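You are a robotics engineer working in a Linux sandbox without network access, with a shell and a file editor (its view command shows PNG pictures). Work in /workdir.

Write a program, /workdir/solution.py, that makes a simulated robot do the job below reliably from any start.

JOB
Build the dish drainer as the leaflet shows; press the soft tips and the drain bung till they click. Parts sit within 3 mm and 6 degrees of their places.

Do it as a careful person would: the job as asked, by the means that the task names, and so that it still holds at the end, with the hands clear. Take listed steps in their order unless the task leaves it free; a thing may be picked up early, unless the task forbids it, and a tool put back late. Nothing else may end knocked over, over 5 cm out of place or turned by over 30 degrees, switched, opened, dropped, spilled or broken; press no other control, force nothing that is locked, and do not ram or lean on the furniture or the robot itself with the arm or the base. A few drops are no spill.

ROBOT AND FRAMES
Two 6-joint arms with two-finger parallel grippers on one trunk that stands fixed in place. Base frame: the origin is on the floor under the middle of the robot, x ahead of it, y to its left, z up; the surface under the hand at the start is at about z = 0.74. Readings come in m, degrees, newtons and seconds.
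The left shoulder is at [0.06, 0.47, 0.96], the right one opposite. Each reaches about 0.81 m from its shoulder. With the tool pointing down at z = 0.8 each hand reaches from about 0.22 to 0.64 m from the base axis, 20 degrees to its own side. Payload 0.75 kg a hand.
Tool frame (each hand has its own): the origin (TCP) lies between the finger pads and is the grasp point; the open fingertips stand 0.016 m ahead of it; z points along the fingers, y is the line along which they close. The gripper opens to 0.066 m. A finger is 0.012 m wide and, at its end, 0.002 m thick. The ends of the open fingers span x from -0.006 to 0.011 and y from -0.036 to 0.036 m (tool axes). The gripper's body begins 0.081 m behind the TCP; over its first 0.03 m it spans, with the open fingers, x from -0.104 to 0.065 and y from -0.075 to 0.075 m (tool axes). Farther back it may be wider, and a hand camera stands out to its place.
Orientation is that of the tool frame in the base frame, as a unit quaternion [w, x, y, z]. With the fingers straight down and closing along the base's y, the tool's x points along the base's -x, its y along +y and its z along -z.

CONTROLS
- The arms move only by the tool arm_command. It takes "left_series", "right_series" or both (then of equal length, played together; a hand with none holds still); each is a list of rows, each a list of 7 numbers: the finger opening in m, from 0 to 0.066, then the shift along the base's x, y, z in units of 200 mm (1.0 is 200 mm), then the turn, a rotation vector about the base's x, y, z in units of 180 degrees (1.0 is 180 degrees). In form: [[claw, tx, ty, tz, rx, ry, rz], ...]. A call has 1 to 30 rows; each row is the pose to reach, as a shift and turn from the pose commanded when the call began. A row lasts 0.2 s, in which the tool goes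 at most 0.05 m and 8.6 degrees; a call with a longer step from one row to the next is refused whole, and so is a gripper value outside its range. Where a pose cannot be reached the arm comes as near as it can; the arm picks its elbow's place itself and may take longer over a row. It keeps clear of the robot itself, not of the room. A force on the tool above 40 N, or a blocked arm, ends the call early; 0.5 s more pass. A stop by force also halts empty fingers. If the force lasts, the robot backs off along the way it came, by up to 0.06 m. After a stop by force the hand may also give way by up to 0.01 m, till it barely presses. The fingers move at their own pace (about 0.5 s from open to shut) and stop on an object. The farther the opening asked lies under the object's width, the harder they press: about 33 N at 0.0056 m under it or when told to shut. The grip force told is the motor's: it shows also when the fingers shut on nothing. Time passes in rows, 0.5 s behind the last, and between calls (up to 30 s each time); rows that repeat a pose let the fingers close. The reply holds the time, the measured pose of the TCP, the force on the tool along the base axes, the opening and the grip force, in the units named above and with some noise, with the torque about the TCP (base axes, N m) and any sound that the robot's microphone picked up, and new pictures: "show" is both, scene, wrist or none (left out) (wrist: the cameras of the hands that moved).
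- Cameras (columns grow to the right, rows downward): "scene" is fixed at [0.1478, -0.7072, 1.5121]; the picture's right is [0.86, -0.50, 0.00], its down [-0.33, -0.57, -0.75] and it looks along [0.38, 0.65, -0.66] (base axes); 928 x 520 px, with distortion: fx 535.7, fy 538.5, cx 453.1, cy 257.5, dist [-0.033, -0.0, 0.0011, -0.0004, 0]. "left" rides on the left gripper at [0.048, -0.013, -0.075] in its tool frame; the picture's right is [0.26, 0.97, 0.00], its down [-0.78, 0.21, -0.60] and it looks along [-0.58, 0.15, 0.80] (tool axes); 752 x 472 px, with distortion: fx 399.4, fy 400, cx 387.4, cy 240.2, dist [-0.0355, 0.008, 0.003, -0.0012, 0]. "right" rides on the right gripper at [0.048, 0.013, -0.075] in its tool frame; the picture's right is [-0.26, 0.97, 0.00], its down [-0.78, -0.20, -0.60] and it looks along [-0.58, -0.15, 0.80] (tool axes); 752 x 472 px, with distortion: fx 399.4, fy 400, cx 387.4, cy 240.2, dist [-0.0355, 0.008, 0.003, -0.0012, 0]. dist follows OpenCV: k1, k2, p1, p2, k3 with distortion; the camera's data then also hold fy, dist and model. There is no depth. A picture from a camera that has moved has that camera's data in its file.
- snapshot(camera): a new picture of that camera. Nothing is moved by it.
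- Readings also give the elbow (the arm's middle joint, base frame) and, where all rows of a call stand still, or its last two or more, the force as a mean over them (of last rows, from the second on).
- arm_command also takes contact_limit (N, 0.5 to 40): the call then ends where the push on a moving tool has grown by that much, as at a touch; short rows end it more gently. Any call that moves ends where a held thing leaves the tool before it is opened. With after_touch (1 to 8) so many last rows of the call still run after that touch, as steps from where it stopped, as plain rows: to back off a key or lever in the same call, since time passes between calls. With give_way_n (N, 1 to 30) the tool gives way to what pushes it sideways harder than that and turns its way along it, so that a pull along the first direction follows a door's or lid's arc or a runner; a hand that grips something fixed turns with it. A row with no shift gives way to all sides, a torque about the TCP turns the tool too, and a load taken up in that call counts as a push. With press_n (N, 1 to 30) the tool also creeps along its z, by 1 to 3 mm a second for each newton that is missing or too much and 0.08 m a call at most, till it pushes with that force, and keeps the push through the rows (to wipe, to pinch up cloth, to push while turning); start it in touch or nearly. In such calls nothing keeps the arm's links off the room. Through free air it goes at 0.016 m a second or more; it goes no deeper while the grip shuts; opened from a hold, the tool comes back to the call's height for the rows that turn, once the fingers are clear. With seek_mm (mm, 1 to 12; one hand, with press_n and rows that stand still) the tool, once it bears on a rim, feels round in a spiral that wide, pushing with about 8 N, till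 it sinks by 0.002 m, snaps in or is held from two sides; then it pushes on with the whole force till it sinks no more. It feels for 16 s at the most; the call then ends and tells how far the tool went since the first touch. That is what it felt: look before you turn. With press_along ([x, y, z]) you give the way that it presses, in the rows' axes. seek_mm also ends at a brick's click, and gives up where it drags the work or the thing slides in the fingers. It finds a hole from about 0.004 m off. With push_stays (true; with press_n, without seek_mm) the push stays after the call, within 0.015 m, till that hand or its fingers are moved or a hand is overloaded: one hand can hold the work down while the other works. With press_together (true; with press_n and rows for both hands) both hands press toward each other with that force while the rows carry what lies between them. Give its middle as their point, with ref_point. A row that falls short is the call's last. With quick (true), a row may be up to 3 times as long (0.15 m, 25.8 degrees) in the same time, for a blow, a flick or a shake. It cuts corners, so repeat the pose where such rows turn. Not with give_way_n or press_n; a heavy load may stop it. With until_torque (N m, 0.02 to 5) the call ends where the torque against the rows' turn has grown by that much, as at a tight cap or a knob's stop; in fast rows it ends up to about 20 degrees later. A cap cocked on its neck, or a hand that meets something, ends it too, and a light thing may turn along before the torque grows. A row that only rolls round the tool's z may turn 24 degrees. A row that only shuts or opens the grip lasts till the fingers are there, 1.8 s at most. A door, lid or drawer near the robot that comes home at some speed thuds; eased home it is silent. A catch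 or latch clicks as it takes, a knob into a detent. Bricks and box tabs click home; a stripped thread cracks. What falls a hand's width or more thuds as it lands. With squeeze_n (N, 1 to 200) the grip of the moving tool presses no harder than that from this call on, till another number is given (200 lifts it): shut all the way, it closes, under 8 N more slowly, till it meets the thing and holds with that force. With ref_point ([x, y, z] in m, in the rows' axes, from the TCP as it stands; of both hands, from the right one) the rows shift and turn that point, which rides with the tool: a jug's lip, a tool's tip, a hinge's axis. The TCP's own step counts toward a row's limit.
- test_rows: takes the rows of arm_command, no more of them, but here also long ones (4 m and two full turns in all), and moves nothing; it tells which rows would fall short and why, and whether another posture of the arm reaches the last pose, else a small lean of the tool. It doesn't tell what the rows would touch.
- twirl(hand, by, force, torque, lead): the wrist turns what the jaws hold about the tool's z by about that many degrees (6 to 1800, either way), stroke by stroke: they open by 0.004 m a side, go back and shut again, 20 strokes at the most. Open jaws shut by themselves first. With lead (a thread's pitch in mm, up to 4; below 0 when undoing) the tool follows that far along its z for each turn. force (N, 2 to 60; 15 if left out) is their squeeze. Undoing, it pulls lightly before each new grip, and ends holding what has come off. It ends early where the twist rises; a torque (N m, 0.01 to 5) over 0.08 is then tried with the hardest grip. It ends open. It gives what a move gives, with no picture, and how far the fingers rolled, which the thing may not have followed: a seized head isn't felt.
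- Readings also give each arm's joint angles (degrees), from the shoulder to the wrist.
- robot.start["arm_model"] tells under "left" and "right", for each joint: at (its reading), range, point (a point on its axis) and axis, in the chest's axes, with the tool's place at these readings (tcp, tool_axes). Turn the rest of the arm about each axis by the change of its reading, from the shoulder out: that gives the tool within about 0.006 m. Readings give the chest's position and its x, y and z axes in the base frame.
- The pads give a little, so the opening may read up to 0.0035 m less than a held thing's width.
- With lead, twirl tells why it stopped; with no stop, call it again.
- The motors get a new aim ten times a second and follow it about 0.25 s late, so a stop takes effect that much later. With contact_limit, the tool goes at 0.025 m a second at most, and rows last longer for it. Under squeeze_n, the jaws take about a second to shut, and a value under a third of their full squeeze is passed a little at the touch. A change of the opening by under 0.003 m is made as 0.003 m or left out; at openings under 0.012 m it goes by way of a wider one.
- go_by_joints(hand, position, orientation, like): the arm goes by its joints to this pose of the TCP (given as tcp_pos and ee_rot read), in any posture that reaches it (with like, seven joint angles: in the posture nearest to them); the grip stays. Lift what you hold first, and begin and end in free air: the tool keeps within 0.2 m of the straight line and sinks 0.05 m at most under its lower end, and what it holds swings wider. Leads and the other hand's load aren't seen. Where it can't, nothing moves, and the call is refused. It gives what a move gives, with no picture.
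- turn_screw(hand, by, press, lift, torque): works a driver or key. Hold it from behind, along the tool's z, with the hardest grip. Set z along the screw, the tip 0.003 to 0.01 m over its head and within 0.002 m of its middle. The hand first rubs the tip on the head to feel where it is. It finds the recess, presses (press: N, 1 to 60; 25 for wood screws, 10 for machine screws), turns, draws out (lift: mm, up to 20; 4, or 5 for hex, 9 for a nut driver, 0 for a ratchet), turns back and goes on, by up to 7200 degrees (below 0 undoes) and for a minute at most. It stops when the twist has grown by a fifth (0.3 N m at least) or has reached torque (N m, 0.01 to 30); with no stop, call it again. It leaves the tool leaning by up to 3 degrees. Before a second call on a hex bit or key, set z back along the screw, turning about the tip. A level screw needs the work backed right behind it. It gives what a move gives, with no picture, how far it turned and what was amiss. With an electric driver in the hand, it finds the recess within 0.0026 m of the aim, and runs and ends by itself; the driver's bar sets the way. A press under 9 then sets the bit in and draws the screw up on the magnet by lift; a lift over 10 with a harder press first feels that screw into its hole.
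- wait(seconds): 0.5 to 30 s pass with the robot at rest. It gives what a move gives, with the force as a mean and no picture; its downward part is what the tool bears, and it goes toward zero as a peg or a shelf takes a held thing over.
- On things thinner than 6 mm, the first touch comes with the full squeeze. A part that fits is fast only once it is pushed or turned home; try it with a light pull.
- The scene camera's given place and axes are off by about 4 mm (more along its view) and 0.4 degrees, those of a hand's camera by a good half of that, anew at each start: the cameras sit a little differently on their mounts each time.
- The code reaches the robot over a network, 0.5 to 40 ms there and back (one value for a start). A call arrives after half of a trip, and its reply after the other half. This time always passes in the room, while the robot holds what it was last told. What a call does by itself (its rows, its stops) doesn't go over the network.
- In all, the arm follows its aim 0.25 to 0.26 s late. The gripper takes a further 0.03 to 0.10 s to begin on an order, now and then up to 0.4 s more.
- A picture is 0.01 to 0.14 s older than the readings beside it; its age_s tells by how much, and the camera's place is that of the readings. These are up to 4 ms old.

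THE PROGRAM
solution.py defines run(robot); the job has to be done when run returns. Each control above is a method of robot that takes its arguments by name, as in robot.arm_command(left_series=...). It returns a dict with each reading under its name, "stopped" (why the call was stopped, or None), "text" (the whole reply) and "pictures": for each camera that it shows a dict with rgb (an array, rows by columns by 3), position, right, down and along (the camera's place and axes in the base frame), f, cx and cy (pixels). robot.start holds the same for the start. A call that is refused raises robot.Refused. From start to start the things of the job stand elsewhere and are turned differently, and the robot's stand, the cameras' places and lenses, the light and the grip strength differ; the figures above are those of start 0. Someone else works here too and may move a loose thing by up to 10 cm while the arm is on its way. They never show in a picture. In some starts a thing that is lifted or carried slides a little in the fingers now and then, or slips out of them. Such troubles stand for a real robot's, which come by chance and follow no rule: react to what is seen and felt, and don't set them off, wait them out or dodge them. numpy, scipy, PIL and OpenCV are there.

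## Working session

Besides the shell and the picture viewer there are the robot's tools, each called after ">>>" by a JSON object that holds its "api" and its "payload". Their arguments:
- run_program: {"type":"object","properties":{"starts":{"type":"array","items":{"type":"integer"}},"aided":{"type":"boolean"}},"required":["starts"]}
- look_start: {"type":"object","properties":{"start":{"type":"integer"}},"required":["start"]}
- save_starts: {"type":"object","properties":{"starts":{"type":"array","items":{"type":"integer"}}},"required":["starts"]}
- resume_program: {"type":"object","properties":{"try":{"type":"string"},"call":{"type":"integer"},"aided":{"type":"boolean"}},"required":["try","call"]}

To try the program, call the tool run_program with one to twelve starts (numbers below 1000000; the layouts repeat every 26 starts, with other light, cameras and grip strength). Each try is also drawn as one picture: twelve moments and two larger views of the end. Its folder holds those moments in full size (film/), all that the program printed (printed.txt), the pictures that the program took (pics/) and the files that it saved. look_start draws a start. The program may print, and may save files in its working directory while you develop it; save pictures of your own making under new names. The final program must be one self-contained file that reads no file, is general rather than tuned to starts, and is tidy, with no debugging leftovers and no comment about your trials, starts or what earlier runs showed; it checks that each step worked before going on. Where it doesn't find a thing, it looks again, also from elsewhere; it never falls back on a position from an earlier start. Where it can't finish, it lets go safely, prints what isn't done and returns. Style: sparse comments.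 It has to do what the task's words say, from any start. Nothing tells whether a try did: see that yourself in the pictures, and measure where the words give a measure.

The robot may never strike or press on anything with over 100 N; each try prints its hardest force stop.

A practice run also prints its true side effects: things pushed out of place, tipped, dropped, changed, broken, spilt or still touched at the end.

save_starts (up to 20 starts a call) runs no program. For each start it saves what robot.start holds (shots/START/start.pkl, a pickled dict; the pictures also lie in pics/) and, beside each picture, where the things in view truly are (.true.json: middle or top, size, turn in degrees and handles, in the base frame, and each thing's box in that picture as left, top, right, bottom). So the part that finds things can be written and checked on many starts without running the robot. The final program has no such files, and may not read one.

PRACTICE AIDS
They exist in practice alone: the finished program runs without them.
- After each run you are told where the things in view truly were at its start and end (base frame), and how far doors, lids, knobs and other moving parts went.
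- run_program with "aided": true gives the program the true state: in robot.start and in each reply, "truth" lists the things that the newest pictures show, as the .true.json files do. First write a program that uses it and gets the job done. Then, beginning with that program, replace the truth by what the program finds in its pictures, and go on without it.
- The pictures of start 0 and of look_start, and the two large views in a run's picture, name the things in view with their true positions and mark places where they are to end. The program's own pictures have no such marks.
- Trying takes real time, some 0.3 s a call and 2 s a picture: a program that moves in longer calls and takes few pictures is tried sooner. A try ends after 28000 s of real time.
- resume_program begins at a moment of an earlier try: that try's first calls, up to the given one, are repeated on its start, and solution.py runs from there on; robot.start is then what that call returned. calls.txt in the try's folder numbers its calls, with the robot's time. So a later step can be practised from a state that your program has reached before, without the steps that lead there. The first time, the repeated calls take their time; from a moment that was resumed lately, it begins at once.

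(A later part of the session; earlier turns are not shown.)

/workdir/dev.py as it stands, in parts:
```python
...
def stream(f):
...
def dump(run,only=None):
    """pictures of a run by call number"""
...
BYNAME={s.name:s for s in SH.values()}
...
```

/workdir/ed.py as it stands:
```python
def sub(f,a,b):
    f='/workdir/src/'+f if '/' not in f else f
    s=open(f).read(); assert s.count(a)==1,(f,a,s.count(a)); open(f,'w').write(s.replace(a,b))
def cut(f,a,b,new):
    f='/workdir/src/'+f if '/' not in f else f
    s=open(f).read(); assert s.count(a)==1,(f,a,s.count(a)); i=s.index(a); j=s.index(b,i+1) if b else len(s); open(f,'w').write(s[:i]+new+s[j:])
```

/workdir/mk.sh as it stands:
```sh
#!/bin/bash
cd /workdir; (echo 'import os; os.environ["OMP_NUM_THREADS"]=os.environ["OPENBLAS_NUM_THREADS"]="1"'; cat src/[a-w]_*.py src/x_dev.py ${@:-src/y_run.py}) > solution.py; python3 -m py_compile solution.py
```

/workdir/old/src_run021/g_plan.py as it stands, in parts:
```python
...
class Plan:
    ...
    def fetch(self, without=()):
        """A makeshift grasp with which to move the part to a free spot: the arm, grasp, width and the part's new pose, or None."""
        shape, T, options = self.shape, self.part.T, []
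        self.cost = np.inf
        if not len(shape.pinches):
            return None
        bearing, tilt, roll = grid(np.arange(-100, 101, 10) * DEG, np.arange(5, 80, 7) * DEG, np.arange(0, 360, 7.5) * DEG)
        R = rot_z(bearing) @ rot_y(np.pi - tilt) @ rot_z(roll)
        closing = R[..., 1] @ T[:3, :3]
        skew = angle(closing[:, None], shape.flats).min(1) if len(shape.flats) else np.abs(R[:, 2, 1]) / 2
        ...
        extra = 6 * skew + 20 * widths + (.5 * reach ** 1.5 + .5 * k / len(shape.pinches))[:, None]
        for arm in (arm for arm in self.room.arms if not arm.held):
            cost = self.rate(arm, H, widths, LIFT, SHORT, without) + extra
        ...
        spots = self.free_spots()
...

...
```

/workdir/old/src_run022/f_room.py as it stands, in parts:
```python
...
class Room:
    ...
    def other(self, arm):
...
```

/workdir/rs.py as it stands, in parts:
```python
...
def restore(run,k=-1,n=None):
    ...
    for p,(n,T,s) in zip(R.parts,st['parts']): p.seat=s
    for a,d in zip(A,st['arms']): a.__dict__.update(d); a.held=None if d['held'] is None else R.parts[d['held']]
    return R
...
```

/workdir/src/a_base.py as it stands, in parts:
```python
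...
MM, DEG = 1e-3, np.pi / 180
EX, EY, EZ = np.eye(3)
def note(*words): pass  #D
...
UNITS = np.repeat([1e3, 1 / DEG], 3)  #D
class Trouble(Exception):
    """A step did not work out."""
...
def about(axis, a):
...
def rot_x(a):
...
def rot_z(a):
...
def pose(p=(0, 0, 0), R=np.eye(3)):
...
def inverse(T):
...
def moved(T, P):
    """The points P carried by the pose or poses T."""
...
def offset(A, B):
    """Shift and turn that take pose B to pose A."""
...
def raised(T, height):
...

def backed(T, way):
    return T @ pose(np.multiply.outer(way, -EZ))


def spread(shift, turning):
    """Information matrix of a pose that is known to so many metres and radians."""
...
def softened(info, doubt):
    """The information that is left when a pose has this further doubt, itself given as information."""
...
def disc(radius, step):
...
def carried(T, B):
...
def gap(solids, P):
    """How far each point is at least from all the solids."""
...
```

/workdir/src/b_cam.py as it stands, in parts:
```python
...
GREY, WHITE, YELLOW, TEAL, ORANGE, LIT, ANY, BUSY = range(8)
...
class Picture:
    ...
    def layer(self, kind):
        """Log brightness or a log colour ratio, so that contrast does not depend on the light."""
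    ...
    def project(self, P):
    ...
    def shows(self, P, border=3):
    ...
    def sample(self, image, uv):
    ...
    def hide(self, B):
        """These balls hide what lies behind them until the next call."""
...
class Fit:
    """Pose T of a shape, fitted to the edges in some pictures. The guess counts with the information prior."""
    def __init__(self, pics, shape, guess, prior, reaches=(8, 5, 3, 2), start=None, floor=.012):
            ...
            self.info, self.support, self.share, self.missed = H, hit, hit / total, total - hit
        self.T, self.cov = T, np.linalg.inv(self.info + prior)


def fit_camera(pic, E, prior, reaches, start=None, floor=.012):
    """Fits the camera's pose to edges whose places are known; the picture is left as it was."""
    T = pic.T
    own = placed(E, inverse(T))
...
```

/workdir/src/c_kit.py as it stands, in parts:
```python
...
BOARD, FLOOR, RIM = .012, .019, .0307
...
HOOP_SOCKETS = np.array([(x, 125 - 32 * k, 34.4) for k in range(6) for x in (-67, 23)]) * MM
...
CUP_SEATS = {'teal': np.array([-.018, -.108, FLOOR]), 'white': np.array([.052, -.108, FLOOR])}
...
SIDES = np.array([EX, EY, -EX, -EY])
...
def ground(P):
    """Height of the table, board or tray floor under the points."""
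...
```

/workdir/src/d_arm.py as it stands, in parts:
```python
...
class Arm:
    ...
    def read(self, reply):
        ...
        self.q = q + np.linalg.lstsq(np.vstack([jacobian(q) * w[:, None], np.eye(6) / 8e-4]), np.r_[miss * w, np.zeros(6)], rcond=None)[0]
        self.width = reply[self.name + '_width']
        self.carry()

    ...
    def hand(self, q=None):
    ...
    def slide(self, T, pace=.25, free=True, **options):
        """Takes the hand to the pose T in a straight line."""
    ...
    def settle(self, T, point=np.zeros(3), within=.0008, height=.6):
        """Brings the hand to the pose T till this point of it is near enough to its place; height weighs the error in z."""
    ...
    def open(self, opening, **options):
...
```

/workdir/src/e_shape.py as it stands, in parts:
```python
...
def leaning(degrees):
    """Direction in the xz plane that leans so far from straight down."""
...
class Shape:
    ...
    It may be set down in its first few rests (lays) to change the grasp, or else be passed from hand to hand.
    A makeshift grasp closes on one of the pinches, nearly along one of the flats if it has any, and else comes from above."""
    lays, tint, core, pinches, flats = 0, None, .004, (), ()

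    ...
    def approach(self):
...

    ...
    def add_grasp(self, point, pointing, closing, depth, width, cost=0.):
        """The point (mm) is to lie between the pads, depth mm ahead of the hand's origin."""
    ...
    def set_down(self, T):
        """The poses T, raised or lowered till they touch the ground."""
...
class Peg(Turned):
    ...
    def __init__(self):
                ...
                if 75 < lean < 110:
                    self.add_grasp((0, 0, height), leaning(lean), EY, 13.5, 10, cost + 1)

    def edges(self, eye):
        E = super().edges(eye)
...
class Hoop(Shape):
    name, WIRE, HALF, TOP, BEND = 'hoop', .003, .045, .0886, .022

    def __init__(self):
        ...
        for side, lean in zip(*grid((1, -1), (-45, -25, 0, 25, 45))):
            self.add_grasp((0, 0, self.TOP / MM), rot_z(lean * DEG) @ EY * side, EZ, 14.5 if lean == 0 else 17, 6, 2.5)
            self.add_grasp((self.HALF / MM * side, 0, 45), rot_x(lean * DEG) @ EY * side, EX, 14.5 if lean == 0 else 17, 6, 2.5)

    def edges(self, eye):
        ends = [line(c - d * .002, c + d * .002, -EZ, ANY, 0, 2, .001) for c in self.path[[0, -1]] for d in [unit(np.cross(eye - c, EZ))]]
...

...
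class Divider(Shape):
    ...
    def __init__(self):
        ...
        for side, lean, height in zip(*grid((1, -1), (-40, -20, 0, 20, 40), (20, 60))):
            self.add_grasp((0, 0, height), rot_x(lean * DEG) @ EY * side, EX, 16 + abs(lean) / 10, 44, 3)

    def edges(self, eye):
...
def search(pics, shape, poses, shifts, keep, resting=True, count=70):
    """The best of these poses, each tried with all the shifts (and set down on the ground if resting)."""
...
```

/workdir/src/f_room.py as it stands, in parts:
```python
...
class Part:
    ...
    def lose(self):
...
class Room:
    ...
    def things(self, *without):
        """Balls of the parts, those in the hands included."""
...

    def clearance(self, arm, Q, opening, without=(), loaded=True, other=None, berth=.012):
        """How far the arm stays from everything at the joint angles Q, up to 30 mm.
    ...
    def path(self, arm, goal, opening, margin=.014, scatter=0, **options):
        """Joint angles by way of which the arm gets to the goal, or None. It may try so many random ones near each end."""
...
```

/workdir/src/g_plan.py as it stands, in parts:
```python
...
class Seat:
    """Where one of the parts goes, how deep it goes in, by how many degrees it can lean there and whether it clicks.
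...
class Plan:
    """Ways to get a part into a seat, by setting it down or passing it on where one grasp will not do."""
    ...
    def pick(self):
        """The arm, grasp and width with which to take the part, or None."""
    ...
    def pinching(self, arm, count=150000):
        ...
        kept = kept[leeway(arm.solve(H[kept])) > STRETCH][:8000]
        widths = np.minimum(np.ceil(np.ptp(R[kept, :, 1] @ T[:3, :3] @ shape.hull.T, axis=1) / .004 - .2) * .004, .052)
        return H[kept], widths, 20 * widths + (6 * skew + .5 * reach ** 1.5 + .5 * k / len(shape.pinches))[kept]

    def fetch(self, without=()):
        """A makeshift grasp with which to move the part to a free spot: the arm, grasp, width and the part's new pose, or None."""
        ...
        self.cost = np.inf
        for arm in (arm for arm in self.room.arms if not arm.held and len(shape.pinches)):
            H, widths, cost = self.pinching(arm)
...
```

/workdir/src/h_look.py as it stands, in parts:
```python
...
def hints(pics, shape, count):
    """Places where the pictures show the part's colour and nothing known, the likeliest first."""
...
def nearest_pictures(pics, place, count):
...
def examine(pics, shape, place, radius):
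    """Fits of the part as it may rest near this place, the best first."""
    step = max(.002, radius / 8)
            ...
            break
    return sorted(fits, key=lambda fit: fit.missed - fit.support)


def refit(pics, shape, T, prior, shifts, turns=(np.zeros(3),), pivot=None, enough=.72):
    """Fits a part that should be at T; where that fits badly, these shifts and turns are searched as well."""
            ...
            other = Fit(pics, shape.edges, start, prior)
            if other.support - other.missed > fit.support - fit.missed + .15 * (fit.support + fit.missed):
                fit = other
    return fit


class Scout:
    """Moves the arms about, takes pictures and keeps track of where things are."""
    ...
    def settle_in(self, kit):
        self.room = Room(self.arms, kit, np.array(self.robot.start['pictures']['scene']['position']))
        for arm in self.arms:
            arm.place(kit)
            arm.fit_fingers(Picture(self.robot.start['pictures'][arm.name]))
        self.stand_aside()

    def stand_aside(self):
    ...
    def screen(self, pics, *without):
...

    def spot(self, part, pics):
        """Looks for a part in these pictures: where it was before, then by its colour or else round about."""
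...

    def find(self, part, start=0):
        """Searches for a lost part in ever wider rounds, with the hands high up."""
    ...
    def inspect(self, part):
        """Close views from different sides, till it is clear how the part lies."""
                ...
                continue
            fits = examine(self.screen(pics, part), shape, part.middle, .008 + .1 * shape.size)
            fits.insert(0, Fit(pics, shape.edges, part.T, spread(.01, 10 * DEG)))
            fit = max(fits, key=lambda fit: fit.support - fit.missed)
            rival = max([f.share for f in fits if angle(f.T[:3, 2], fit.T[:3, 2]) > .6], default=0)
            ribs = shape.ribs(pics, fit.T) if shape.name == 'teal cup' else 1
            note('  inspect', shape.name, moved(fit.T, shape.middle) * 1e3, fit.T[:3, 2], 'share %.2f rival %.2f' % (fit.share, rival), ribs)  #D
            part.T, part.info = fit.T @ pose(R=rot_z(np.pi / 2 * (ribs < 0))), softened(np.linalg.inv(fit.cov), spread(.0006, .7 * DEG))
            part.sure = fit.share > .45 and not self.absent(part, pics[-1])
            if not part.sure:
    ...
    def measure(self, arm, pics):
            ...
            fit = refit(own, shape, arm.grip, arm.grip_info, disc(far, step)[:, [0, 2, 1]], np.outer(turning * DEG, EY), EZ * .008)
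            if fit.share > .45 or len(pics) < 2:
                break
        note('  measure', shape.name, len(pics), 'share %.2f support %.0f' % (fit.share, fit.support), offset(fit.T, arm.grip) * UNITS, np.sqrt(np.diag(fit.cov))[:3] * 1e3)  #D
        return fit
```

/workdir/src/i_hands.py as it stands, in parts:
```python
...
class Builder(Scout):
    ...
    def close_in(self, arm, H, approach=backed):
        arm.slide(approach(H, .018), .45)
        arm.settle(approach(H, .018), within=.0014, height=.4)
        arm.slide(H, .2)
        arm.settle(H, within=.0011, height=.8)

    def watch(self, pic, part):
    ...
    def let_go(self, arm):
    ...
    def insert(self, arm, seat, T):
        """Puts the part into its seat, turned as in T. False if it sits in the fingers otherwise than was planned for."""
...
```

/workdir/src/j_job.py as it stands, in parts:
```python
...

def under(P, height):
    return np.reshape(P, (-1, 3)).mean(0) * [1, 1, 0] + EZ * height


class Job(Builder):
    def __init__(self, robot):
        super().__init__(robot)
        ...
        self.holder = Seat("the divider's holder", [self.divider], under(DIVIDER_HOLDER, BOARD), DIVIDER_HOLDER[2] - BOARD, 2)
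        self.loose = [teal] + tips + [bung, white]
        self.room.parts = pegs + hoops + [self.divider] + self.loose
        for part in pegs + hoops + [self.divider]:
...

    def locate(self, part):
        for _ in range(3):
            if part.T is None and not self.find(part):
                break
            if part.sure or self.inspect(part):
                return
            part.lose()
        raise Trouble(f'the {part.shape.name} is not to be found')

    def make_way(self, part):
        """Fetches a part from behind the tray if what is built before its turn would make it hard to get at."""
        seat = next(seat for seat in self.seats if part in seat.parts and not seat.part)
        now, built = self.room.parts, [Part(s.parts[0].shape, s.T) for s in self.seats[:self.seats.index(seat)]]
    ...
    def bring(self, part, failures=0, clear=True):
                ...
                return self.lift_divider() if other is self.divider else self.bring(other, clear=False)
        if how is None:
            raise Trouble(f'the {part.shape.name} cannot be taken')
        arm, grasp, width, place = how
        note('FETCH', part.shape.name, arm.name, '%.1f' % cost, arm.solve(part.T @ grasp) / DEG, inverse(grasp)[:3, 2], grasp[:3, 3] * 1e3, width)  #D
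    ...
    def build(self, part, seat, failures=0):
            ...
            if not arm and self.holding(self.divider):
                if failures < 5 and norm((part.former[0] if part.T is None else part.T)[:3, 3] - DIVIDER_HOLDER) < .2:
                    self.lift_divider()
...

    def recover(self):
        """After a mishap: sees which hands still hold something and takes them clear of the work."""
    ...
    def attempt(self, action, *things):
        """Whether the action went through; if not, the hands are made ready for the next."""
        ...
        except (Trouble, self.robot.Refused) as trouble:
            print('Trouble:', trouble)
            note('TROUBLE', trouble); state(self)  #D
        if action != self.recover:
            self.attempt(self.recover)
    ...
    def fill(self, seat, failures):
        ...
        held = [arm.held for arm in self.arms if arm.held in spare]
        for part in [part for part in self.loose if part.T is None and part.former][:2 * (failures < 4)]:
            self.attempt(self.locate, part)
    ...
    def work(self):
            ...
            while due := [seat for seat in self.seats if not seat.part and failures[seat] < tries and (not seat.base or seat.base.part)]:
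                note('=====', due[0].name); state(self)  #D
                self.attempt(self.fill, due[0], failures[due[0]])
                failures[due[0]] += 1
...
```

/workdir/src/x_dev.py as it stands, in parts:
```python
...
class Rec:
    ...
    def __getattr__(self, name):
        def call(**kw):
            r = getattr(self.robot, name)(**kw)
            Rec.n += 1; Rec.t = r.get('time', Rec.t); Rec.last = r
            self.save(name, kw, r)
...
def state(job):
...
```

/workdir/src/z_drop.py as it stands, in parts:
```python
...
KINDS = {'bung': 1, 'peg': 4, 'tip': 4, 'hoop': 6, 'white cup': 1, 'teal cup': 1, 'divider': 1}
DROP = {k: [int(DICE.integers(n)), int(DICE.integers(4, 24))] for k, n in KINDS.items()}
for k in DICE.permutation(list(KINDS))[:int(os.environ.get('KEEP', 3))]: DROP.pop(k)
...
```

```bash
cd /workdir; cat > p1.py <<'E'
from ed import *
# makeshift grasps for the long parts
sub('e_shape.py', """                    self.add_grasp((0, 0, height), leaning(lean), EY, 13.5, 10, cost + 1)
""", """                    self.add_grasp((0, 0, height), leaning(lean), EY, 13.5, 10, cost + 1)
        self.pinches, self.flats = np.outer([.05, .038, .062, .025, .075, .012, .088], EZ), self.spins[:, :3, 0]
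""")
sub('e_shape.py', """14.5 if lean == 0 else 17, 6, 2.5)

    def edges""", """14.5 if lean == 0 else 17, 6, 2.5)
        self.pinches, self.flats = self.path[3:-3:3], np.vstack([SIDES, EZ, -EZ])

    def edges""")
sub('e_shape.py', """EX, 16 + abs(lean) / 10, 44, 3)
""", """EX, 16.6 + abs(lean) / 10, 44, 3)
        self.pinches, self.flats = (self.rim[:-1] + self.rim[1:]) * .4 + self.middle * .2, SIDES[1::2]
""")
sub('g_plan.py', """        widths = np.minimum(np.ceil(np.ptp(R[kept, :, 1] @ T[:3, :3] @ shape.hull.T, axis=1) / .004 - .2) * .004, .052)
""", """        widths = np.ceil(np.ptp(R[kept, :, 1] @ T[:3, :3] @ shape.hull.T, axis=1) / .004 - .2) * .004
        widths = np.full(len(kept), shape.widths[0]) if len(shape.flats) else widths
""")
sub('g_plan.py', """for arm in (arm for arm in self.room.arms if not arm.held and len(shape.pinches)):""", """for arm in (arm for arm in self.room.arms if not arm.held):""")
sub('e_shape.py', """lays, tint, core, pinches, flats = 0, None, .004, (), ()""", """lays, tint, core, flats = 0, None, .004, ()""")

# finding
sub('b_cam.py', """        self.T, self.cov = T, np.linalg.inv(self.info + prior)
""", """        self.T, self.cov = T, np.linalg.inv(self.info + prior)

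    @property
    def merit(self):
        return (2 * self.share - 1) * (self.support + self.missed)
""")
sub('f_room.py', """    def clearance(self""", """    def intrusion(self, part, T):
        \"\"\"How deep the part would lie in other things if it had the pose T.\"\"\"
        own, B = carried(T, part.shape.solid), np.vstack([self.fixed, self.things(part)])
        d, j = cKDTree(B[:, :3]).query(own[:, :3], 3)
        return max((own[:, 3:] + B[j, 3] - d).max(), (own[:, 3] - gap(self.leaflet[None], own[:, :3])).max())

    def clearance(self""")
sub('h_look.py', '''"""Fits of the part as it may rest near this place, the best first."""''', '''"""Fits of the part as it may rest near this place."""''')
sub('h_look.py', """    return sorted(fits, key=lambda fit: fit.missed - fit.support)
""", """    return fits


def examine_propped(pics, shape, place, radius):
    \"\"\"Fits of the part as it may lie near this place on top of other things, turned in any way.\"\"\"
    turns = Rotation.from_quat(np.random.default_rng(len(pics)).normal(size=(1500, 4))).as_matrix()
    poses = shape.set_down(pose(place, turns) @ pose(-shape.middle))
    poses = poses[moved(poses, shape.middle)[:, 2] < place[2] + .04]
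    shifts = (disc(radius, radius / 7)[:, None] + np.outer([0, .007, .014], EZ)).reshape(-1, 3)
    return [Fit(pics, shape.edges, T, spread(.01, 10 * DEG), (12, 8, 5, 3, 2)) for T in search(pics, shape, poses, shifts, 12, False, 50)]
""")
sub('h_look.py', """            if other.support - other.missed > fit.support - fit.missed + .15 * (fit.support + fit.missed):
                fit = other
    return fit
""", """            if other.merit > fit.merit + .15 * (fit.support + fit.missed):
                fit = other
    return fit


def refit_jolted(pics, shape, T):
    \"\"\"Fits a part that was at T and may have been knocked askew.\"\"\"
    tilts = np.vstack([np.zeros(3), SIDES * 5 * DEG, SIDES * 10 * DEG])
    return refit(pics, shape, T, spread(.008, 9 * DEG), disc(.004, .002), tilts, T[:3, 3])
""")
cut('h_look.py', "    def spot(self, part, pics):", "    def find(self", '''    def ranked(self, part, fits):
        """The fits, the best first; one that puts the part inside other things loses credit."""
        for fit in fits:
            fit.share -= 40 * max(self.room.intrusion(part, fit.T) - .004, 0)
        return sorted(fits, key=lambda fit: -fit.merit)

    def spot(self, part, pics):
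        """Looks for a part in these pictures: where it was before, then by its colour or else round about."""
        shape, found = part.shape, []
        self.screen(pics, part)
        for T in part.former:
            fit = refit_jolted(nearest_pictures(pics, moved(T, shape.middle), 3), shape, T)
            found += [fit] if fit.share > .6 and fit.support > 300 * shape.size else []
        last = [moved(T, shape.middle) for T in part.former[:1]]
        places = hints(pics, shape, 10) if shape.tint else [under(P + d, BOARD) for P in last for d in sorted(disc(.101, .05), key=norm)]
        places = sorted(places, key=lambda place: any(norm(place - P) > .2 for P in last))[:5 if shape.tint else None]
        for way, place in [(examine, place) for place in places] + [(examine_propped, place) for place in places[:2] if shape.size > .03]:
            if any(fit.share > .6 for fit in found):
                break
            seen = nearest_pictures(pics, place, 3)
            fit = next(iter(self.ranked(part, way(seen, shape, place, max(.7 * shape.size, .008)))), None) if seen else None
            note('  spot', shape.name, way.__name__, place * 1e3, len(seen), fit and (moved(fit.T, shape.middle) * 1e3, fit.T[:3, 2], '%.2f %.0f' % (fit.share, fit.support)))  #D
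            if fit and fit.share > .4 and fit.support > 300 * shape.size * (.4 if len(seen) < 2 else 1):
                found.append(fit)
        if found:
            fit = max(found, key=lambda fit: fit.share)
            part.T, part.info, part.sure = fit.T, softened(np.linalg.inv(fit.cov), spread(.002, 5 * DEG)), False
        note('found', shape.name, None if part.T is None else (part.middle * 1e3, part.T[:3, 2]))  #D
        return bool(found)

''')
sub('h_look.py', """            fits = examine(self.screen(pics, part), shape, part.middle, .008 + .1 * shape.size)
            fits.insert(0, Fit(pics, shape.edges, part.T, spread(.01, 10 * DEG)))
            fit = max(fits, key=lambda fit: fit.support - fit.missed)
""", """            fits = examine(self.screen(pics, part), shape, part.middle, .008 + .1 * shape.size)
            fits.append(refit_jolted(pics, shape, part.T @ pose(2 * shape.middle, rot_x(np.pi))))
            fits = [refit_jolted(pics, shape, part.T)] + self.ranked(part, fits)
            fit = max(fits, key=lambda fit: fit.merit)
""")
sub('h_look.py', """            part.sure = fit.share > .45 and not self.absent""", """            part.T = max(part.T, shape.set_down(part.T), key=lambda T: T[2, 3])
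            part.sure = fit.share > .45 and not self.absent""")
sub('h_look.py', """            if fit.share > .45 or len(pics) < 2:
                break
""", """            if fit.share > (.45 if norm(offset(fit.T, arm.grip)[:3]) < .006 else .72) or len(pics) < 2:
                break
""")
cut('j_job.py', "def under(P, height):", "class Job", "")
sub('a_base.py', """def backed(T, way):""", """def under(P, height):
    \"\"\"The place at this height under the middle of the points P.\"\"\"
    return np.reshape(P, (-1, 3)).mean(0) * [1, 1, 0] + EZ * height


def backed(T, way):""")

# caution
sub('i_hands.py', """        arm.slide(approach(H, .018), .45)
        arm.settle(approach(H, .018), within=.0014, height=.4)
        arm.slide(H, .2)
        arm.settle(H, within=.0011, height=.8)
""", """        for goal, pace, within, height in ((approach(H, .018), .45, .0014, .4), (H, .2, .0011, .8)):
            arm.slide(goal, pace)
            if norm(offset(arm.hand(), goal)[:3]) > .014:
                raise Trouble(f'something is in the way of the {arm.name} hand')
            arm.settle(goal, within=within, height=height)
""")
sub('j_job.py', """for part in [part for part in self.loose if part.T is None and part.former]""", """for part in [part for part in self.room.parts if part.T is None and part.former]""")
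sub('j_job.py', """        if how is None:
            raise Trouble(f'the {part.shape.name} cannot be taken')""", """        if how is None:
            part.sure = False
            raise Trouble(f'the {part.shape.name} cannot be taken')""")
sub('j_job.py', """                if failures < 5 and norm(""", """                if failures < 5 and part.shape.lays and norm(""")
sub('j_job.py', """    def recover(self):""", """    def release(self, arm):
        \"\"\"Lowers the held part where it is till it bears on something, and lets go.\"\"\"
        part = arm.held
        try:
            arm.slide(raised(arm.hand(), part.shape.set_down(part.T)[2, 3] - part.T[2, 3]), .25, False, contact_limit=10)
        finally:
            self.let_go(arm)

    def recover(self):""")
sub('j_job.py', """            print('Trouble:', trouble)
""", """            print('Trouble:', trouble)
            self.knocks += 'force' in str(trouble)
""")
sub('j_job.py', """        self.loose = [teal] + tips + [bung, white]
""", """        self.loose, self.knocks = [teal] + tips + [bung, white], 0
""")
sub('j_job.py', """                note('=====', due[0].name); state(self)  #D
""", """                if self.knocks > MOST_KNOCKS or max(arm.time for arm in self.arms) > MOST_SECONDS:
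                    return
                note('=====', due[0].name); state(self)  #D
""")
sub('j_job.py', """class Job(Builder):""", """MOST_KNOCKS, MOST_SECONDS = 4, 3600


class Job(Builder):""")
sub('j_job.py', """        for arm in self.arms:
            self.attempt(self.travel, arm, arm.park)
""", """        for arm in self.arms:
            if arm.held:
                self.attempt(self.release, arm)
            self.attempt(self.travel, arm, arm.park)
""")
sub('d_arm.py', """        self.width = reply[self.name + '_width']
""", """        self.width, self.time = reply[self.name + '_width'], reply['time']
""")
sub('x_dev.py', """            r = getattr(self.robot, name)(**kw)
""", """            if Rec.n > 1500: raise SystemError('too many calls')
            r = getattr(self.robot, name)(**kw)
""")
E
python3 p1.py && ./mk.sh && python3 - <<'E'
import pickle
from dev import *
r=next(stream('runs/024_start307/replies.pkl'))[2]; print(r['time'])
for n,k,r in stream('runs/024_start307/replies.pkl'):
    if 'time' not in r: print(n,list(r))
E
sed -i "s/    for a,d in zip(A,st\['arms'\]): a.__dict__/    A[0].partner,A[1].partner=A[1],A[0]\n    for a,d in zip(A,st['arms']): a.__dict__/" rs.py
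cat > t7.py <<'E'
from rs import *
R=restore('024_start303',n=133)
p=[p for p in R.parts if p.shape.name=='peg' and p.T[2,2]<.5][0]
t=time.time(); pl=Plan(R,p); how=pl.fetch(); print(how and (how[0].name,how[2],inverse(how[1])[:3,2]),pl.cost,time.time()-t)
# lying parts on free ground: share that can be picked
R=restore('024_start307',n=787)
R.parts[9].T=None; R.parts[-1].T=None
d=R.parts[10]; teal=R.parts[11]
cs=Seat('c',[teal],CUP_SEATS['teal'],.011,1); teal.seat=cs
rng=np.random.default_rng(1)
for part,seat in((d,Seat('d',[d],EZ*.0035,.0815,1,base=cs)),(R.parts[9],Seat('h',[R.parts[9]],under(HOOP_SOCKETS[:2],FLOOR-.0005),.016,3))):
    out=[]
    while len(out)<14:
        T=part.shape.set_down(pose((rng.uniform(-.25,.15),rng.uniform(-.35,.35),0),rot_z(rng.uniform(0,6.3)))@part.shape.rests[0])
        part.T=T
        if R.intrusion(part,T)>.001 or np.ptp(ground(moved(T,part.shape.hull)))>0: continue
        pl=Plan(R,part,seat); how=pl.pick(); c=pl.cost
        f=None
        if how is None: f=pl.fetch() and pl.cost
        out.append(c); print(part.shape.name,part.middle*1e3,'%.1f'%c,f)
    part.T=None
E
python3 t7.py
```

```text
0.0
snapshot ['stopped', 'text', 'taken', 'pictures']
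snapshot ['stopped', 'text', 'taken', 'pictures']
snapshot ['stopped', 'text', 'taken', 'pictures']
('right', np.float64(0.01), array([-0.98, -0.16, -0.07])) 4.701452242008713 1.067544937133789
divider [ 129.46 -131.72   13.5 ] inf None
divider [-238.98  177.46    1.5 ] 6.9 None
divider [ -68.6  -256.17   13.5 ] 9.3 None
divider [-168.62 -166.38    1.5 ] 9.2 None
divider [ -43.57 -268.89   13.5 ] 9.0 None
divider [-234.16   20.01    1.5 ] 7.2 None
divider [-225.06   98.93    1.5 ] 6.9 None
divider [-190.83  223.74    1.5 ] 6.9 None
divider [  64.84 -215.87   13.5 ] 9.6 None
divider [-173.47 -292.91    1.5 ] 9.7 None
divider [ 135.47 -244.63   13.5 ] inf None
divider [-240.2   121.42    1.5 ] 7.0 None
divider [  82.51 -306.1    13.5 ] 9.4 None
divider [-184.2  -87.4    1.5] 9.3 None
hoop [  26.53 -225.     15.  ] 6.8 None
hoop [-247.67 -166.25    3.  ] 7.1 None
hoop [-207.63   93.21    3.  ] 7.1 None
hoop [-220.72 -169.54    3.  ] 9.9 None
hoop [  29.16 -259.93   15.  ] 6.8 None
hoop [-206.11 -207.73    3.  ] 7.0 None
hoop [  88.8  -262.88   15.  ] 7.3 None
hoop [-174.87  -75.26    3.  ] 9.6 None
hoop [-52.57 330.12  15.  ] 7.7 None
hoop [ 112.   -338.22   15.  ] 7.0 None
hoop [-198.95 -194.25    3.  ] 6.7 None
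hoop [-219.92  324.01    3.  ] 7.4 None
hoop [-236.44 -219.24    3.  ] 6.7 None
hoop [ -21.77 -239.01   15.  ] 7.2 None
```

```bash
cd /workdir; python3 - <<'E'
from ed import *
sub('h_look.py', """normal(size=(1500, 4))""", """normal(size=(3000, 4))""")
sub('h_look.py', """    poses = poses[moved(poses, shape.middle)[:, 2] < place[2] + .04]
""", """    poses = poses[np.argsort(moved(poses, shape.middle)[:, 2])[:1200]]
""")
E
cat > t7.py <<'E'
from rs import *
import dev
dev.note=lambda *w:print('   ',*w) if V else None
def scout(R):
    s=Scout.__new__(Scout); s.room=R; return s
V=True
R=restore('024_start307',n=680); D=dump('024_start307',only=(684,685)); part=R.parts[-1]
part.former=[pose((.055,-.148,.07))]; t=time.time(); scout(R).spot(part,list(D.values())); print(time.time()-t)
R=restore('024_start306',n=539); D=dump('024_start306',only=range(539,547)); print(list(D)); part=[p for p in R.parts if p.shape.name=='hoop' and not p.seat][0]
pics=list(D.values()); S=scout(R)
f=refit_jolted(S.screen(pics[:2],part),part.shape,part.T); print(f.share,offset(f.T,part.T)*UNITS)
part.former=[part.T]; S.spot(part,pics[2:])
part.former=[pose((-.01,.14,.02))]; t=time.time(); S.spot(part,pics[2:]); print(time.time()-t)
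V=False
for run in sorted(glob.glob('runs/023*'))[:12]:
    run=run[5:]; st=next(stream(f'runs/{run}/states.pkl')); R=restore(run,0); D=dump(run,only=range(st['n']+1)); pics=list(D.values())
    sc=[i for i,p in enumerate(pics) if p.name=='scene'][0]
    loose=R.parts[11:]; was=[p.T for p in loose]
    for p in loose: p.T=None
    t=time.time(); S=scout(R)
    for p in loose: S.spot(p,pics)
    print(run,'%.0f s'%(time.time()-t),[None if p.T is None else round(min(norm(p.middle-moved(T,p.shape.middle)) for T in was if T is not None)*1e3,1) for p in loose])
E
python3 t7.py 2>&1 | cut -c1-200
```

```text
      spot white cup examine [   9.3 -233.8   44. ] 2 (array([  14.64, -215.57,   61.86]), array([0.34, 0.02, 0.94]), '0.29 80')
      spot white cup examine [ 99.3 -43.8  44. ] 2 (array([ 74.5 , -47.73,  60.11]), array([-0.03, -0.03, -1.  ]), '0.13 39')
      spot white cup examine [-200.7  541.2   32. ] 1 (array([-177.09,  512.21,   24.61]), array([ 0.18, -0.98, -0.03]), '0.32 5')
      spot white cup examine [-135.7  496.2   32. ] 1 (array([-166.53,  514.81,   24.38]), array([ 0.15, -0.99, -0.04]), '0.32 5')
      spot white cup examine [-70.7 536.2  32. ] 1 (array([-47.87, 502.63,  21.88]), array([-0.21,  0.98, -0.08]), '0.11 1')
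      spot white cup examine_propped [   9.3 -233.8   44. ] 2 (array([  12.34, -230.43,   49.73]), array([-1.  ,  0.07,  0.  ]), '0.85 190')
    found white cup (array([  12.34, -230.43,   49.73]), array([-1.  ,  0.07,  0.  ]))
12.444476842880249
[541, 542, 545, 546]
0.9272406133549529 [-0.12 -1.36  0.7  -9.33  0.1  -0.12]
    found hoop (array([-10.15, 264.06,  63.89]), array([0.  , 0.15, 0.99]))
      spot hoop examine [-10. 140.  12.] 2 (array([-45.12, 109.27,  20.11]), array([-1.  ,  0.04, -0.05]), '0.41 26')
      spot hoop examine [-60. 140.  12.] 1 (array([-58.11, 118.16,  16.9 ]), array([-0.98,  0.15, -0.09]), '0.37 18')
      spot hoop examine [-10.  90.  12.] 1 (array([-28.94, 107.57,  20.63]), array([-0.66,  0.75, -0.03]), '0.33 11')
      spot hoop examine [-10. 190.  12.] 2 (array([-11.45, 230.35,  15.82]), array([-1.  , -0.  ,  0.02]), '0.39 73')
      spot hoop examine [ 40. 140.  12.] 1 (array([ 63.37, 118.97,  20.33]), array([ 0.02,  1.  , -0.03]), '0.60 29')
      spot hoop examine [-60.  90.  12.] 0 None
      spot hoop examine [-60. 190.  12.] 0 None
      spot hoop examine [40. 90. 12.] 0 None
      spot hoop examine [ 40. 190.  12.] 0 None
      spot hoop examine [-110.  140.   12.] 0 None
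      spot hoop examine [-10.  40.  12.] 1 (array([25.44, 33.46, 21.88]), array([ 0.68, -0.73, -0.  ]), '0.49 1')
      spot hoop examine [-10. 240.  12.] 2 (array([ -3.17, 222.41,  14.86]), array([-0.01, -1.  ,  0.01]), '0.36 51')
      spot hoop examine [ 90. 140.  12.] 0 None
      spot hoop examine_propped [-10. 140.  12.] 2 (array([-47.13, 142.59,  53.67]), array([-0.41,  0.33, -0.85]), '0.64 52')
    found hoop (array([-47.13, 142.59,  53.67]), array([-0.41,  0.33, -0.85]))
7.985728740692139
023_start208 37 s [np.float64(1.5), np.float64(0.0), np.float64(0.1), np.float64(0.2), np.float64(0.4), np.float64(0.1), np.float64(0.0)]
023_start209 3 s [np.float64(6.3), np.float64(0.8), np.float64(0.6), np.float64(0.1), np.float64(0.1), np.float64(0.5), np.float64(0.8)]
023_start210 4 s [np.float64(4.0), np.float64(0.7), np.float64(0.0), np.float64(0.0), np.float64(0.0), np.float64(0.0), np.float64(0.8)]
023_start211 3 s [np.float64(1.0), np.float64(0.4), np.float64(0.1), np.float64(0.0), np.float64(0.1), np.float64(0.0), np.float64(0.3)]
023_start212 4 s [np.float64(0.0), np.float64(0.3), np.float64(0.3), np.float64(0.7), np.float64(0.0), np.float64(0.0), np.float64(0.9)]
023_start213 3 s [np.float64(1.8), np.float64(0.2), np.float64(1.0), np.float64(0.1), np.float64(0.3), np.float64(0.2), np.float64(0.4)]
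023_start214 3 s [np.float64(0.5), np.float64(0.0), np.float64(0.1), np.float64(0.4), np.float64(0.3), np.float64(0.4), np.float64(2.3)]
023_start215 3 s [np.float64(2.2), np.float64(1.2), np.float64(0.3), np.float64(0.6), np.float64(0.0), np.float64(0.6), np.float64(0.4)]
023_start216 3 s [np.float64(1.3), np.float64(0.4), np.float64(0.1), np.float64(0.1), np.float64(0.0), np.float64(0.0), np.float64(0.6)]
023_start217 4 s [np.float64(0.2), np.float64(0.6), np.float64(0.2), np.float64(0.1), np.float64(0.7), np.float64(0.8), np.float64(2.8)]
023_start218 5 s [np.float64(0.5), np.float64(2.4), np.float64(0.5), np.float64(0.1), np.float64(0.1), np.float64(0.6), np.float64(0.7)]
023_start219 3 s [np.float64(5.4), np.float64(0.4), np.float64(0.3), np.float64(0.1), np.float64(0.2), np.float64(0.0), np.float64(1.6)]
```

```bash
cd /workdir; cat > t7.py <<'E'
from rs import *
def lit(pics,shape,T):
    P=moved(T,shape.solid[:,:3]); v=np.concatenate([p.sample(p.layer(LIT),p.project(P)[None])[0][p.shows(P)] for p in pics]); return len(v),(v>1.0).mean(),np.median(v)
R=restore('024_start306',n=539); D=dump('024_start306',only=range(539,562)); part=[p for p in R.parts if p.shape.name=='hoop' and not p.seat][0]
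S=Scout.__new__(Scout); S.room=R; sh=part.shape
S.screen(list(D.values()),part)
pics=[D[541],D[542]]; f=refit_jolted(pics,sh,part.T); print('true',lit(pics,sh,f.T))
for ns,pl in(((545,546),(-.01,.14,.012)),((545,546),(.04,.14,.012)),((560,561),(.067,.112,.012)),((545,546),(-.01,.2,.012))):
    pics=[D[n] for n in ns]
    for way in(examine,examine_propped):
        for f in S.ranked(part,way(pics,sh,np.array(pl),.05))[:2]: print('false',ns,'%.2f'%f.share,lit(pics,sh,f.T))
for run in sorted(glob.glob('runs/023*'))[:6]+['runs/024_start301','runs/024_start303','runs/024_start304']:
    run=run[5:]; L=open(f'runs/{run}/log.txt').read().split('\n')
    ns=[int(l.split()[0]) for l in L if 'confirm hoop' in l or 'check hoop' in l or 'inspect hoop' in l][:14]; out=[]
    for n,p in dump(run,only=ns).items():
        for name,T in p.parts:
            if name=='hoop' and T is not None and p.shows(moved(T,sh.solid[:,:3])).mean()>.8:
                p.hide(np.vstack([carried(U,BYNAME[m].solid) for m,U in p.parts if U is not None and U is not T])); r=lit([p],sh,T)
                if r[0]>15: out.append(r[1])
    print(run,len(out),np.sort(out)[:8])
E
python3 t7.py 2>&1 | cut -c1-200
```

```text
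true (113, np.float64(0.9911504424778761), np.float32(1.5))
false (545, 546) 0.53 (20, np.float64(0.3), np.float32(0.86658525))
false (545, 546) 0.36 (20, np.float64(0.45), np.float32(0.8359865))
false (545, 546) 0.62 (39, np.float64(0.28205128205128205), np.float32(0.8791012))
false (545, 546) 0.55 (55, np.float64(0.6), np.float32(1.0430999))
false (545, 546) 0.67 (8, np.float64(0.125), np.float32(0.8004329))
false (545, 546) 0.46 (24, np.float64(0.375), np.float32(0.86364007))
false (545, 546) 0.73 (21, np.float64(0.47619047619047616), np.float32(0.9898878))
false (545, 546) 0.70 (36, np.float64(0.3333333333333333), np.float32(0.82699215))
false (560, 561) 0.40 (85, np.float64(0.6823529411764706), np.float32(1.1068428))
false (560, 561) 0.38 (94, np.float64(0.5851063829787234), np.float32(1.1399865))
false (560, 561) 0.57 (108, np.float64(0.37037037037037035), np.float32(0.90097076))
false (560, 561) 0.55 (57, np.float64(0.9473684210526315), np.float32(1.2020792))
false (545, 546) 0.42 (88, np.float64(1.0), np.float32(1.5))
false (545, 546) 0.36 (97, np.float64(0.9896907216494846), np.float32(1.5))
false (545, 546) 0.56 (107, np.float64(0.8317757009345794), np.float32(1.5))
false (545, 546) 0.54 (100, np.float64(0.8), np.float32(1.5))
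023_start208 0 []
023_start209 4 [0.74 0.75 0.77 0.91]
023_start210 0 []
023_start211 0 []
023_start212 0 []
023_start213 0 []
024_start301 1 [0.83]
024_start303 1 [0.92]
024_start304 1 [1.]
```

```bash
cd /workdir; for s in 301 303 304 306 307; do echo $s; grep -h "inspect hoop" runs/024_start$s/log.txt | sed -E 's/  +/ /g' | awk '{k=$(NF-3); if(k>=0.55) print}' | cut -c1-120 | head -8; done
```

```text
301
499 931| inspect hoop [-10.25 293.29 64.65] [-0. -0.01 1. ] share 0.82 rival 0.31 1
303
562 1008| inspect hoop [-10.7 221.11 64.21] [0. 0. 1.] share 0.93 rival 0.33 1
304
610 1135| inspect hoop [-10.84 293.42 64.54] [-0. 0. 1.] share 0.88 rival 0.21 1
306
560 1055| inspect hoop [ 69.04 109.74 16.85] [ 1. 0. -0.09] share 0.60 rival 0.54 1
578 1103| inspect hoop [-65.25 110.35 22.68] [-1. 0. -0.01] share 0.56 rival 0.48 1
579 1107| inspect hoop [-57.45 110.52 23.52] [-1. 0.01 0.02] share 0.55 rival 0.44 1
1893 3921| inspect hoop [72.99 6.16 23.63] [ 0.76 -0.65 0.02] share 0.60 rival 0.00 1
307
651 1202| inspect hoop [ 66.29 111.12 22.6 ] [1. 0.01 0. ] share 0.60 rival 0.47 1
```

```bash
cd /workdir; cat > p2.py <<'E'
from ed import *
sub('e_shape.py', """lays, tint, core, flats = 0, None, .004, ()""", """lays, tint, core, flats, credible = 0, None, .004, (), .45""")
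sub('e_shape.py', """    A makeshift grasp closes on one of the pinches, nearly along one of the flats if it has any, and else comes from above.\"\"\"""",
"""    A makeshift grasp closes on one of the pinches, nearly along one of the flats if it has any, and else comes from above.
    A find is credible if that share of its edges is seen.\"\"\"""")
sub('e_shape.py', """    name, WIRE, HALF, TOP, BEND = 'hoop', .003, .045, .0886, .022""", """    name, credible, WIRE, HALF, TOP, BEND = 'hoop', .65, .003, .045, .0886, .022""")
sub('h_look.py', """found += [fit] if fit.share > .6 and""", """found += [fit] if fit.share > max(shape.credible, .6) and""")
sub('h_look.py', """            if any(fit.share > .6 for fit in found):""", """            if any(fit.share > shape.credible + .15 for fit in found):""")
sub('h_look.py', """if fit and fit.share > .4 and fit.support""", """if fit and fit.share > shape.credible - .05 and fit.support""")
sub('h_look.py', """part.sure = fit.share > .45 and not self.absent""", """part.sure = fit.share > shape.credible and not self.absent""")
cut('j_job.py', "    def locate(self, part):", "    def make_way", '''    def locate(self, part):
        if part.T is not None and not part.sure and not self.inspect(part):
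            part.lose()
        for stage in range(3):
            if part.T is not None or not self.find(part, stage):
                break
            if not self.inspect(part):
                part.T = None
        if part.T is None:
            raise Trouble(f'the {part.shape.name} is not to be found')

''')
sub('z_drop.py', "DICE.integers(4, 24)", "DICE.integers(7, 26)")
E
python3 p2.py; grep -n "def find(self" -A26 src/h_look.py | head -5; ./mk.sh src/z_drop.py
```

```text
267:    def find(self, part, start=0):
268-        """Searches for a lost part in ever wider rounds, with the hands high up."""
269-        near = moved(part.former[0], part.shape.middle) if part.former else np.zeros(3)
270-        for arm in self.arms:
271-            if norm(arm.q - arm.park) > .1:
```

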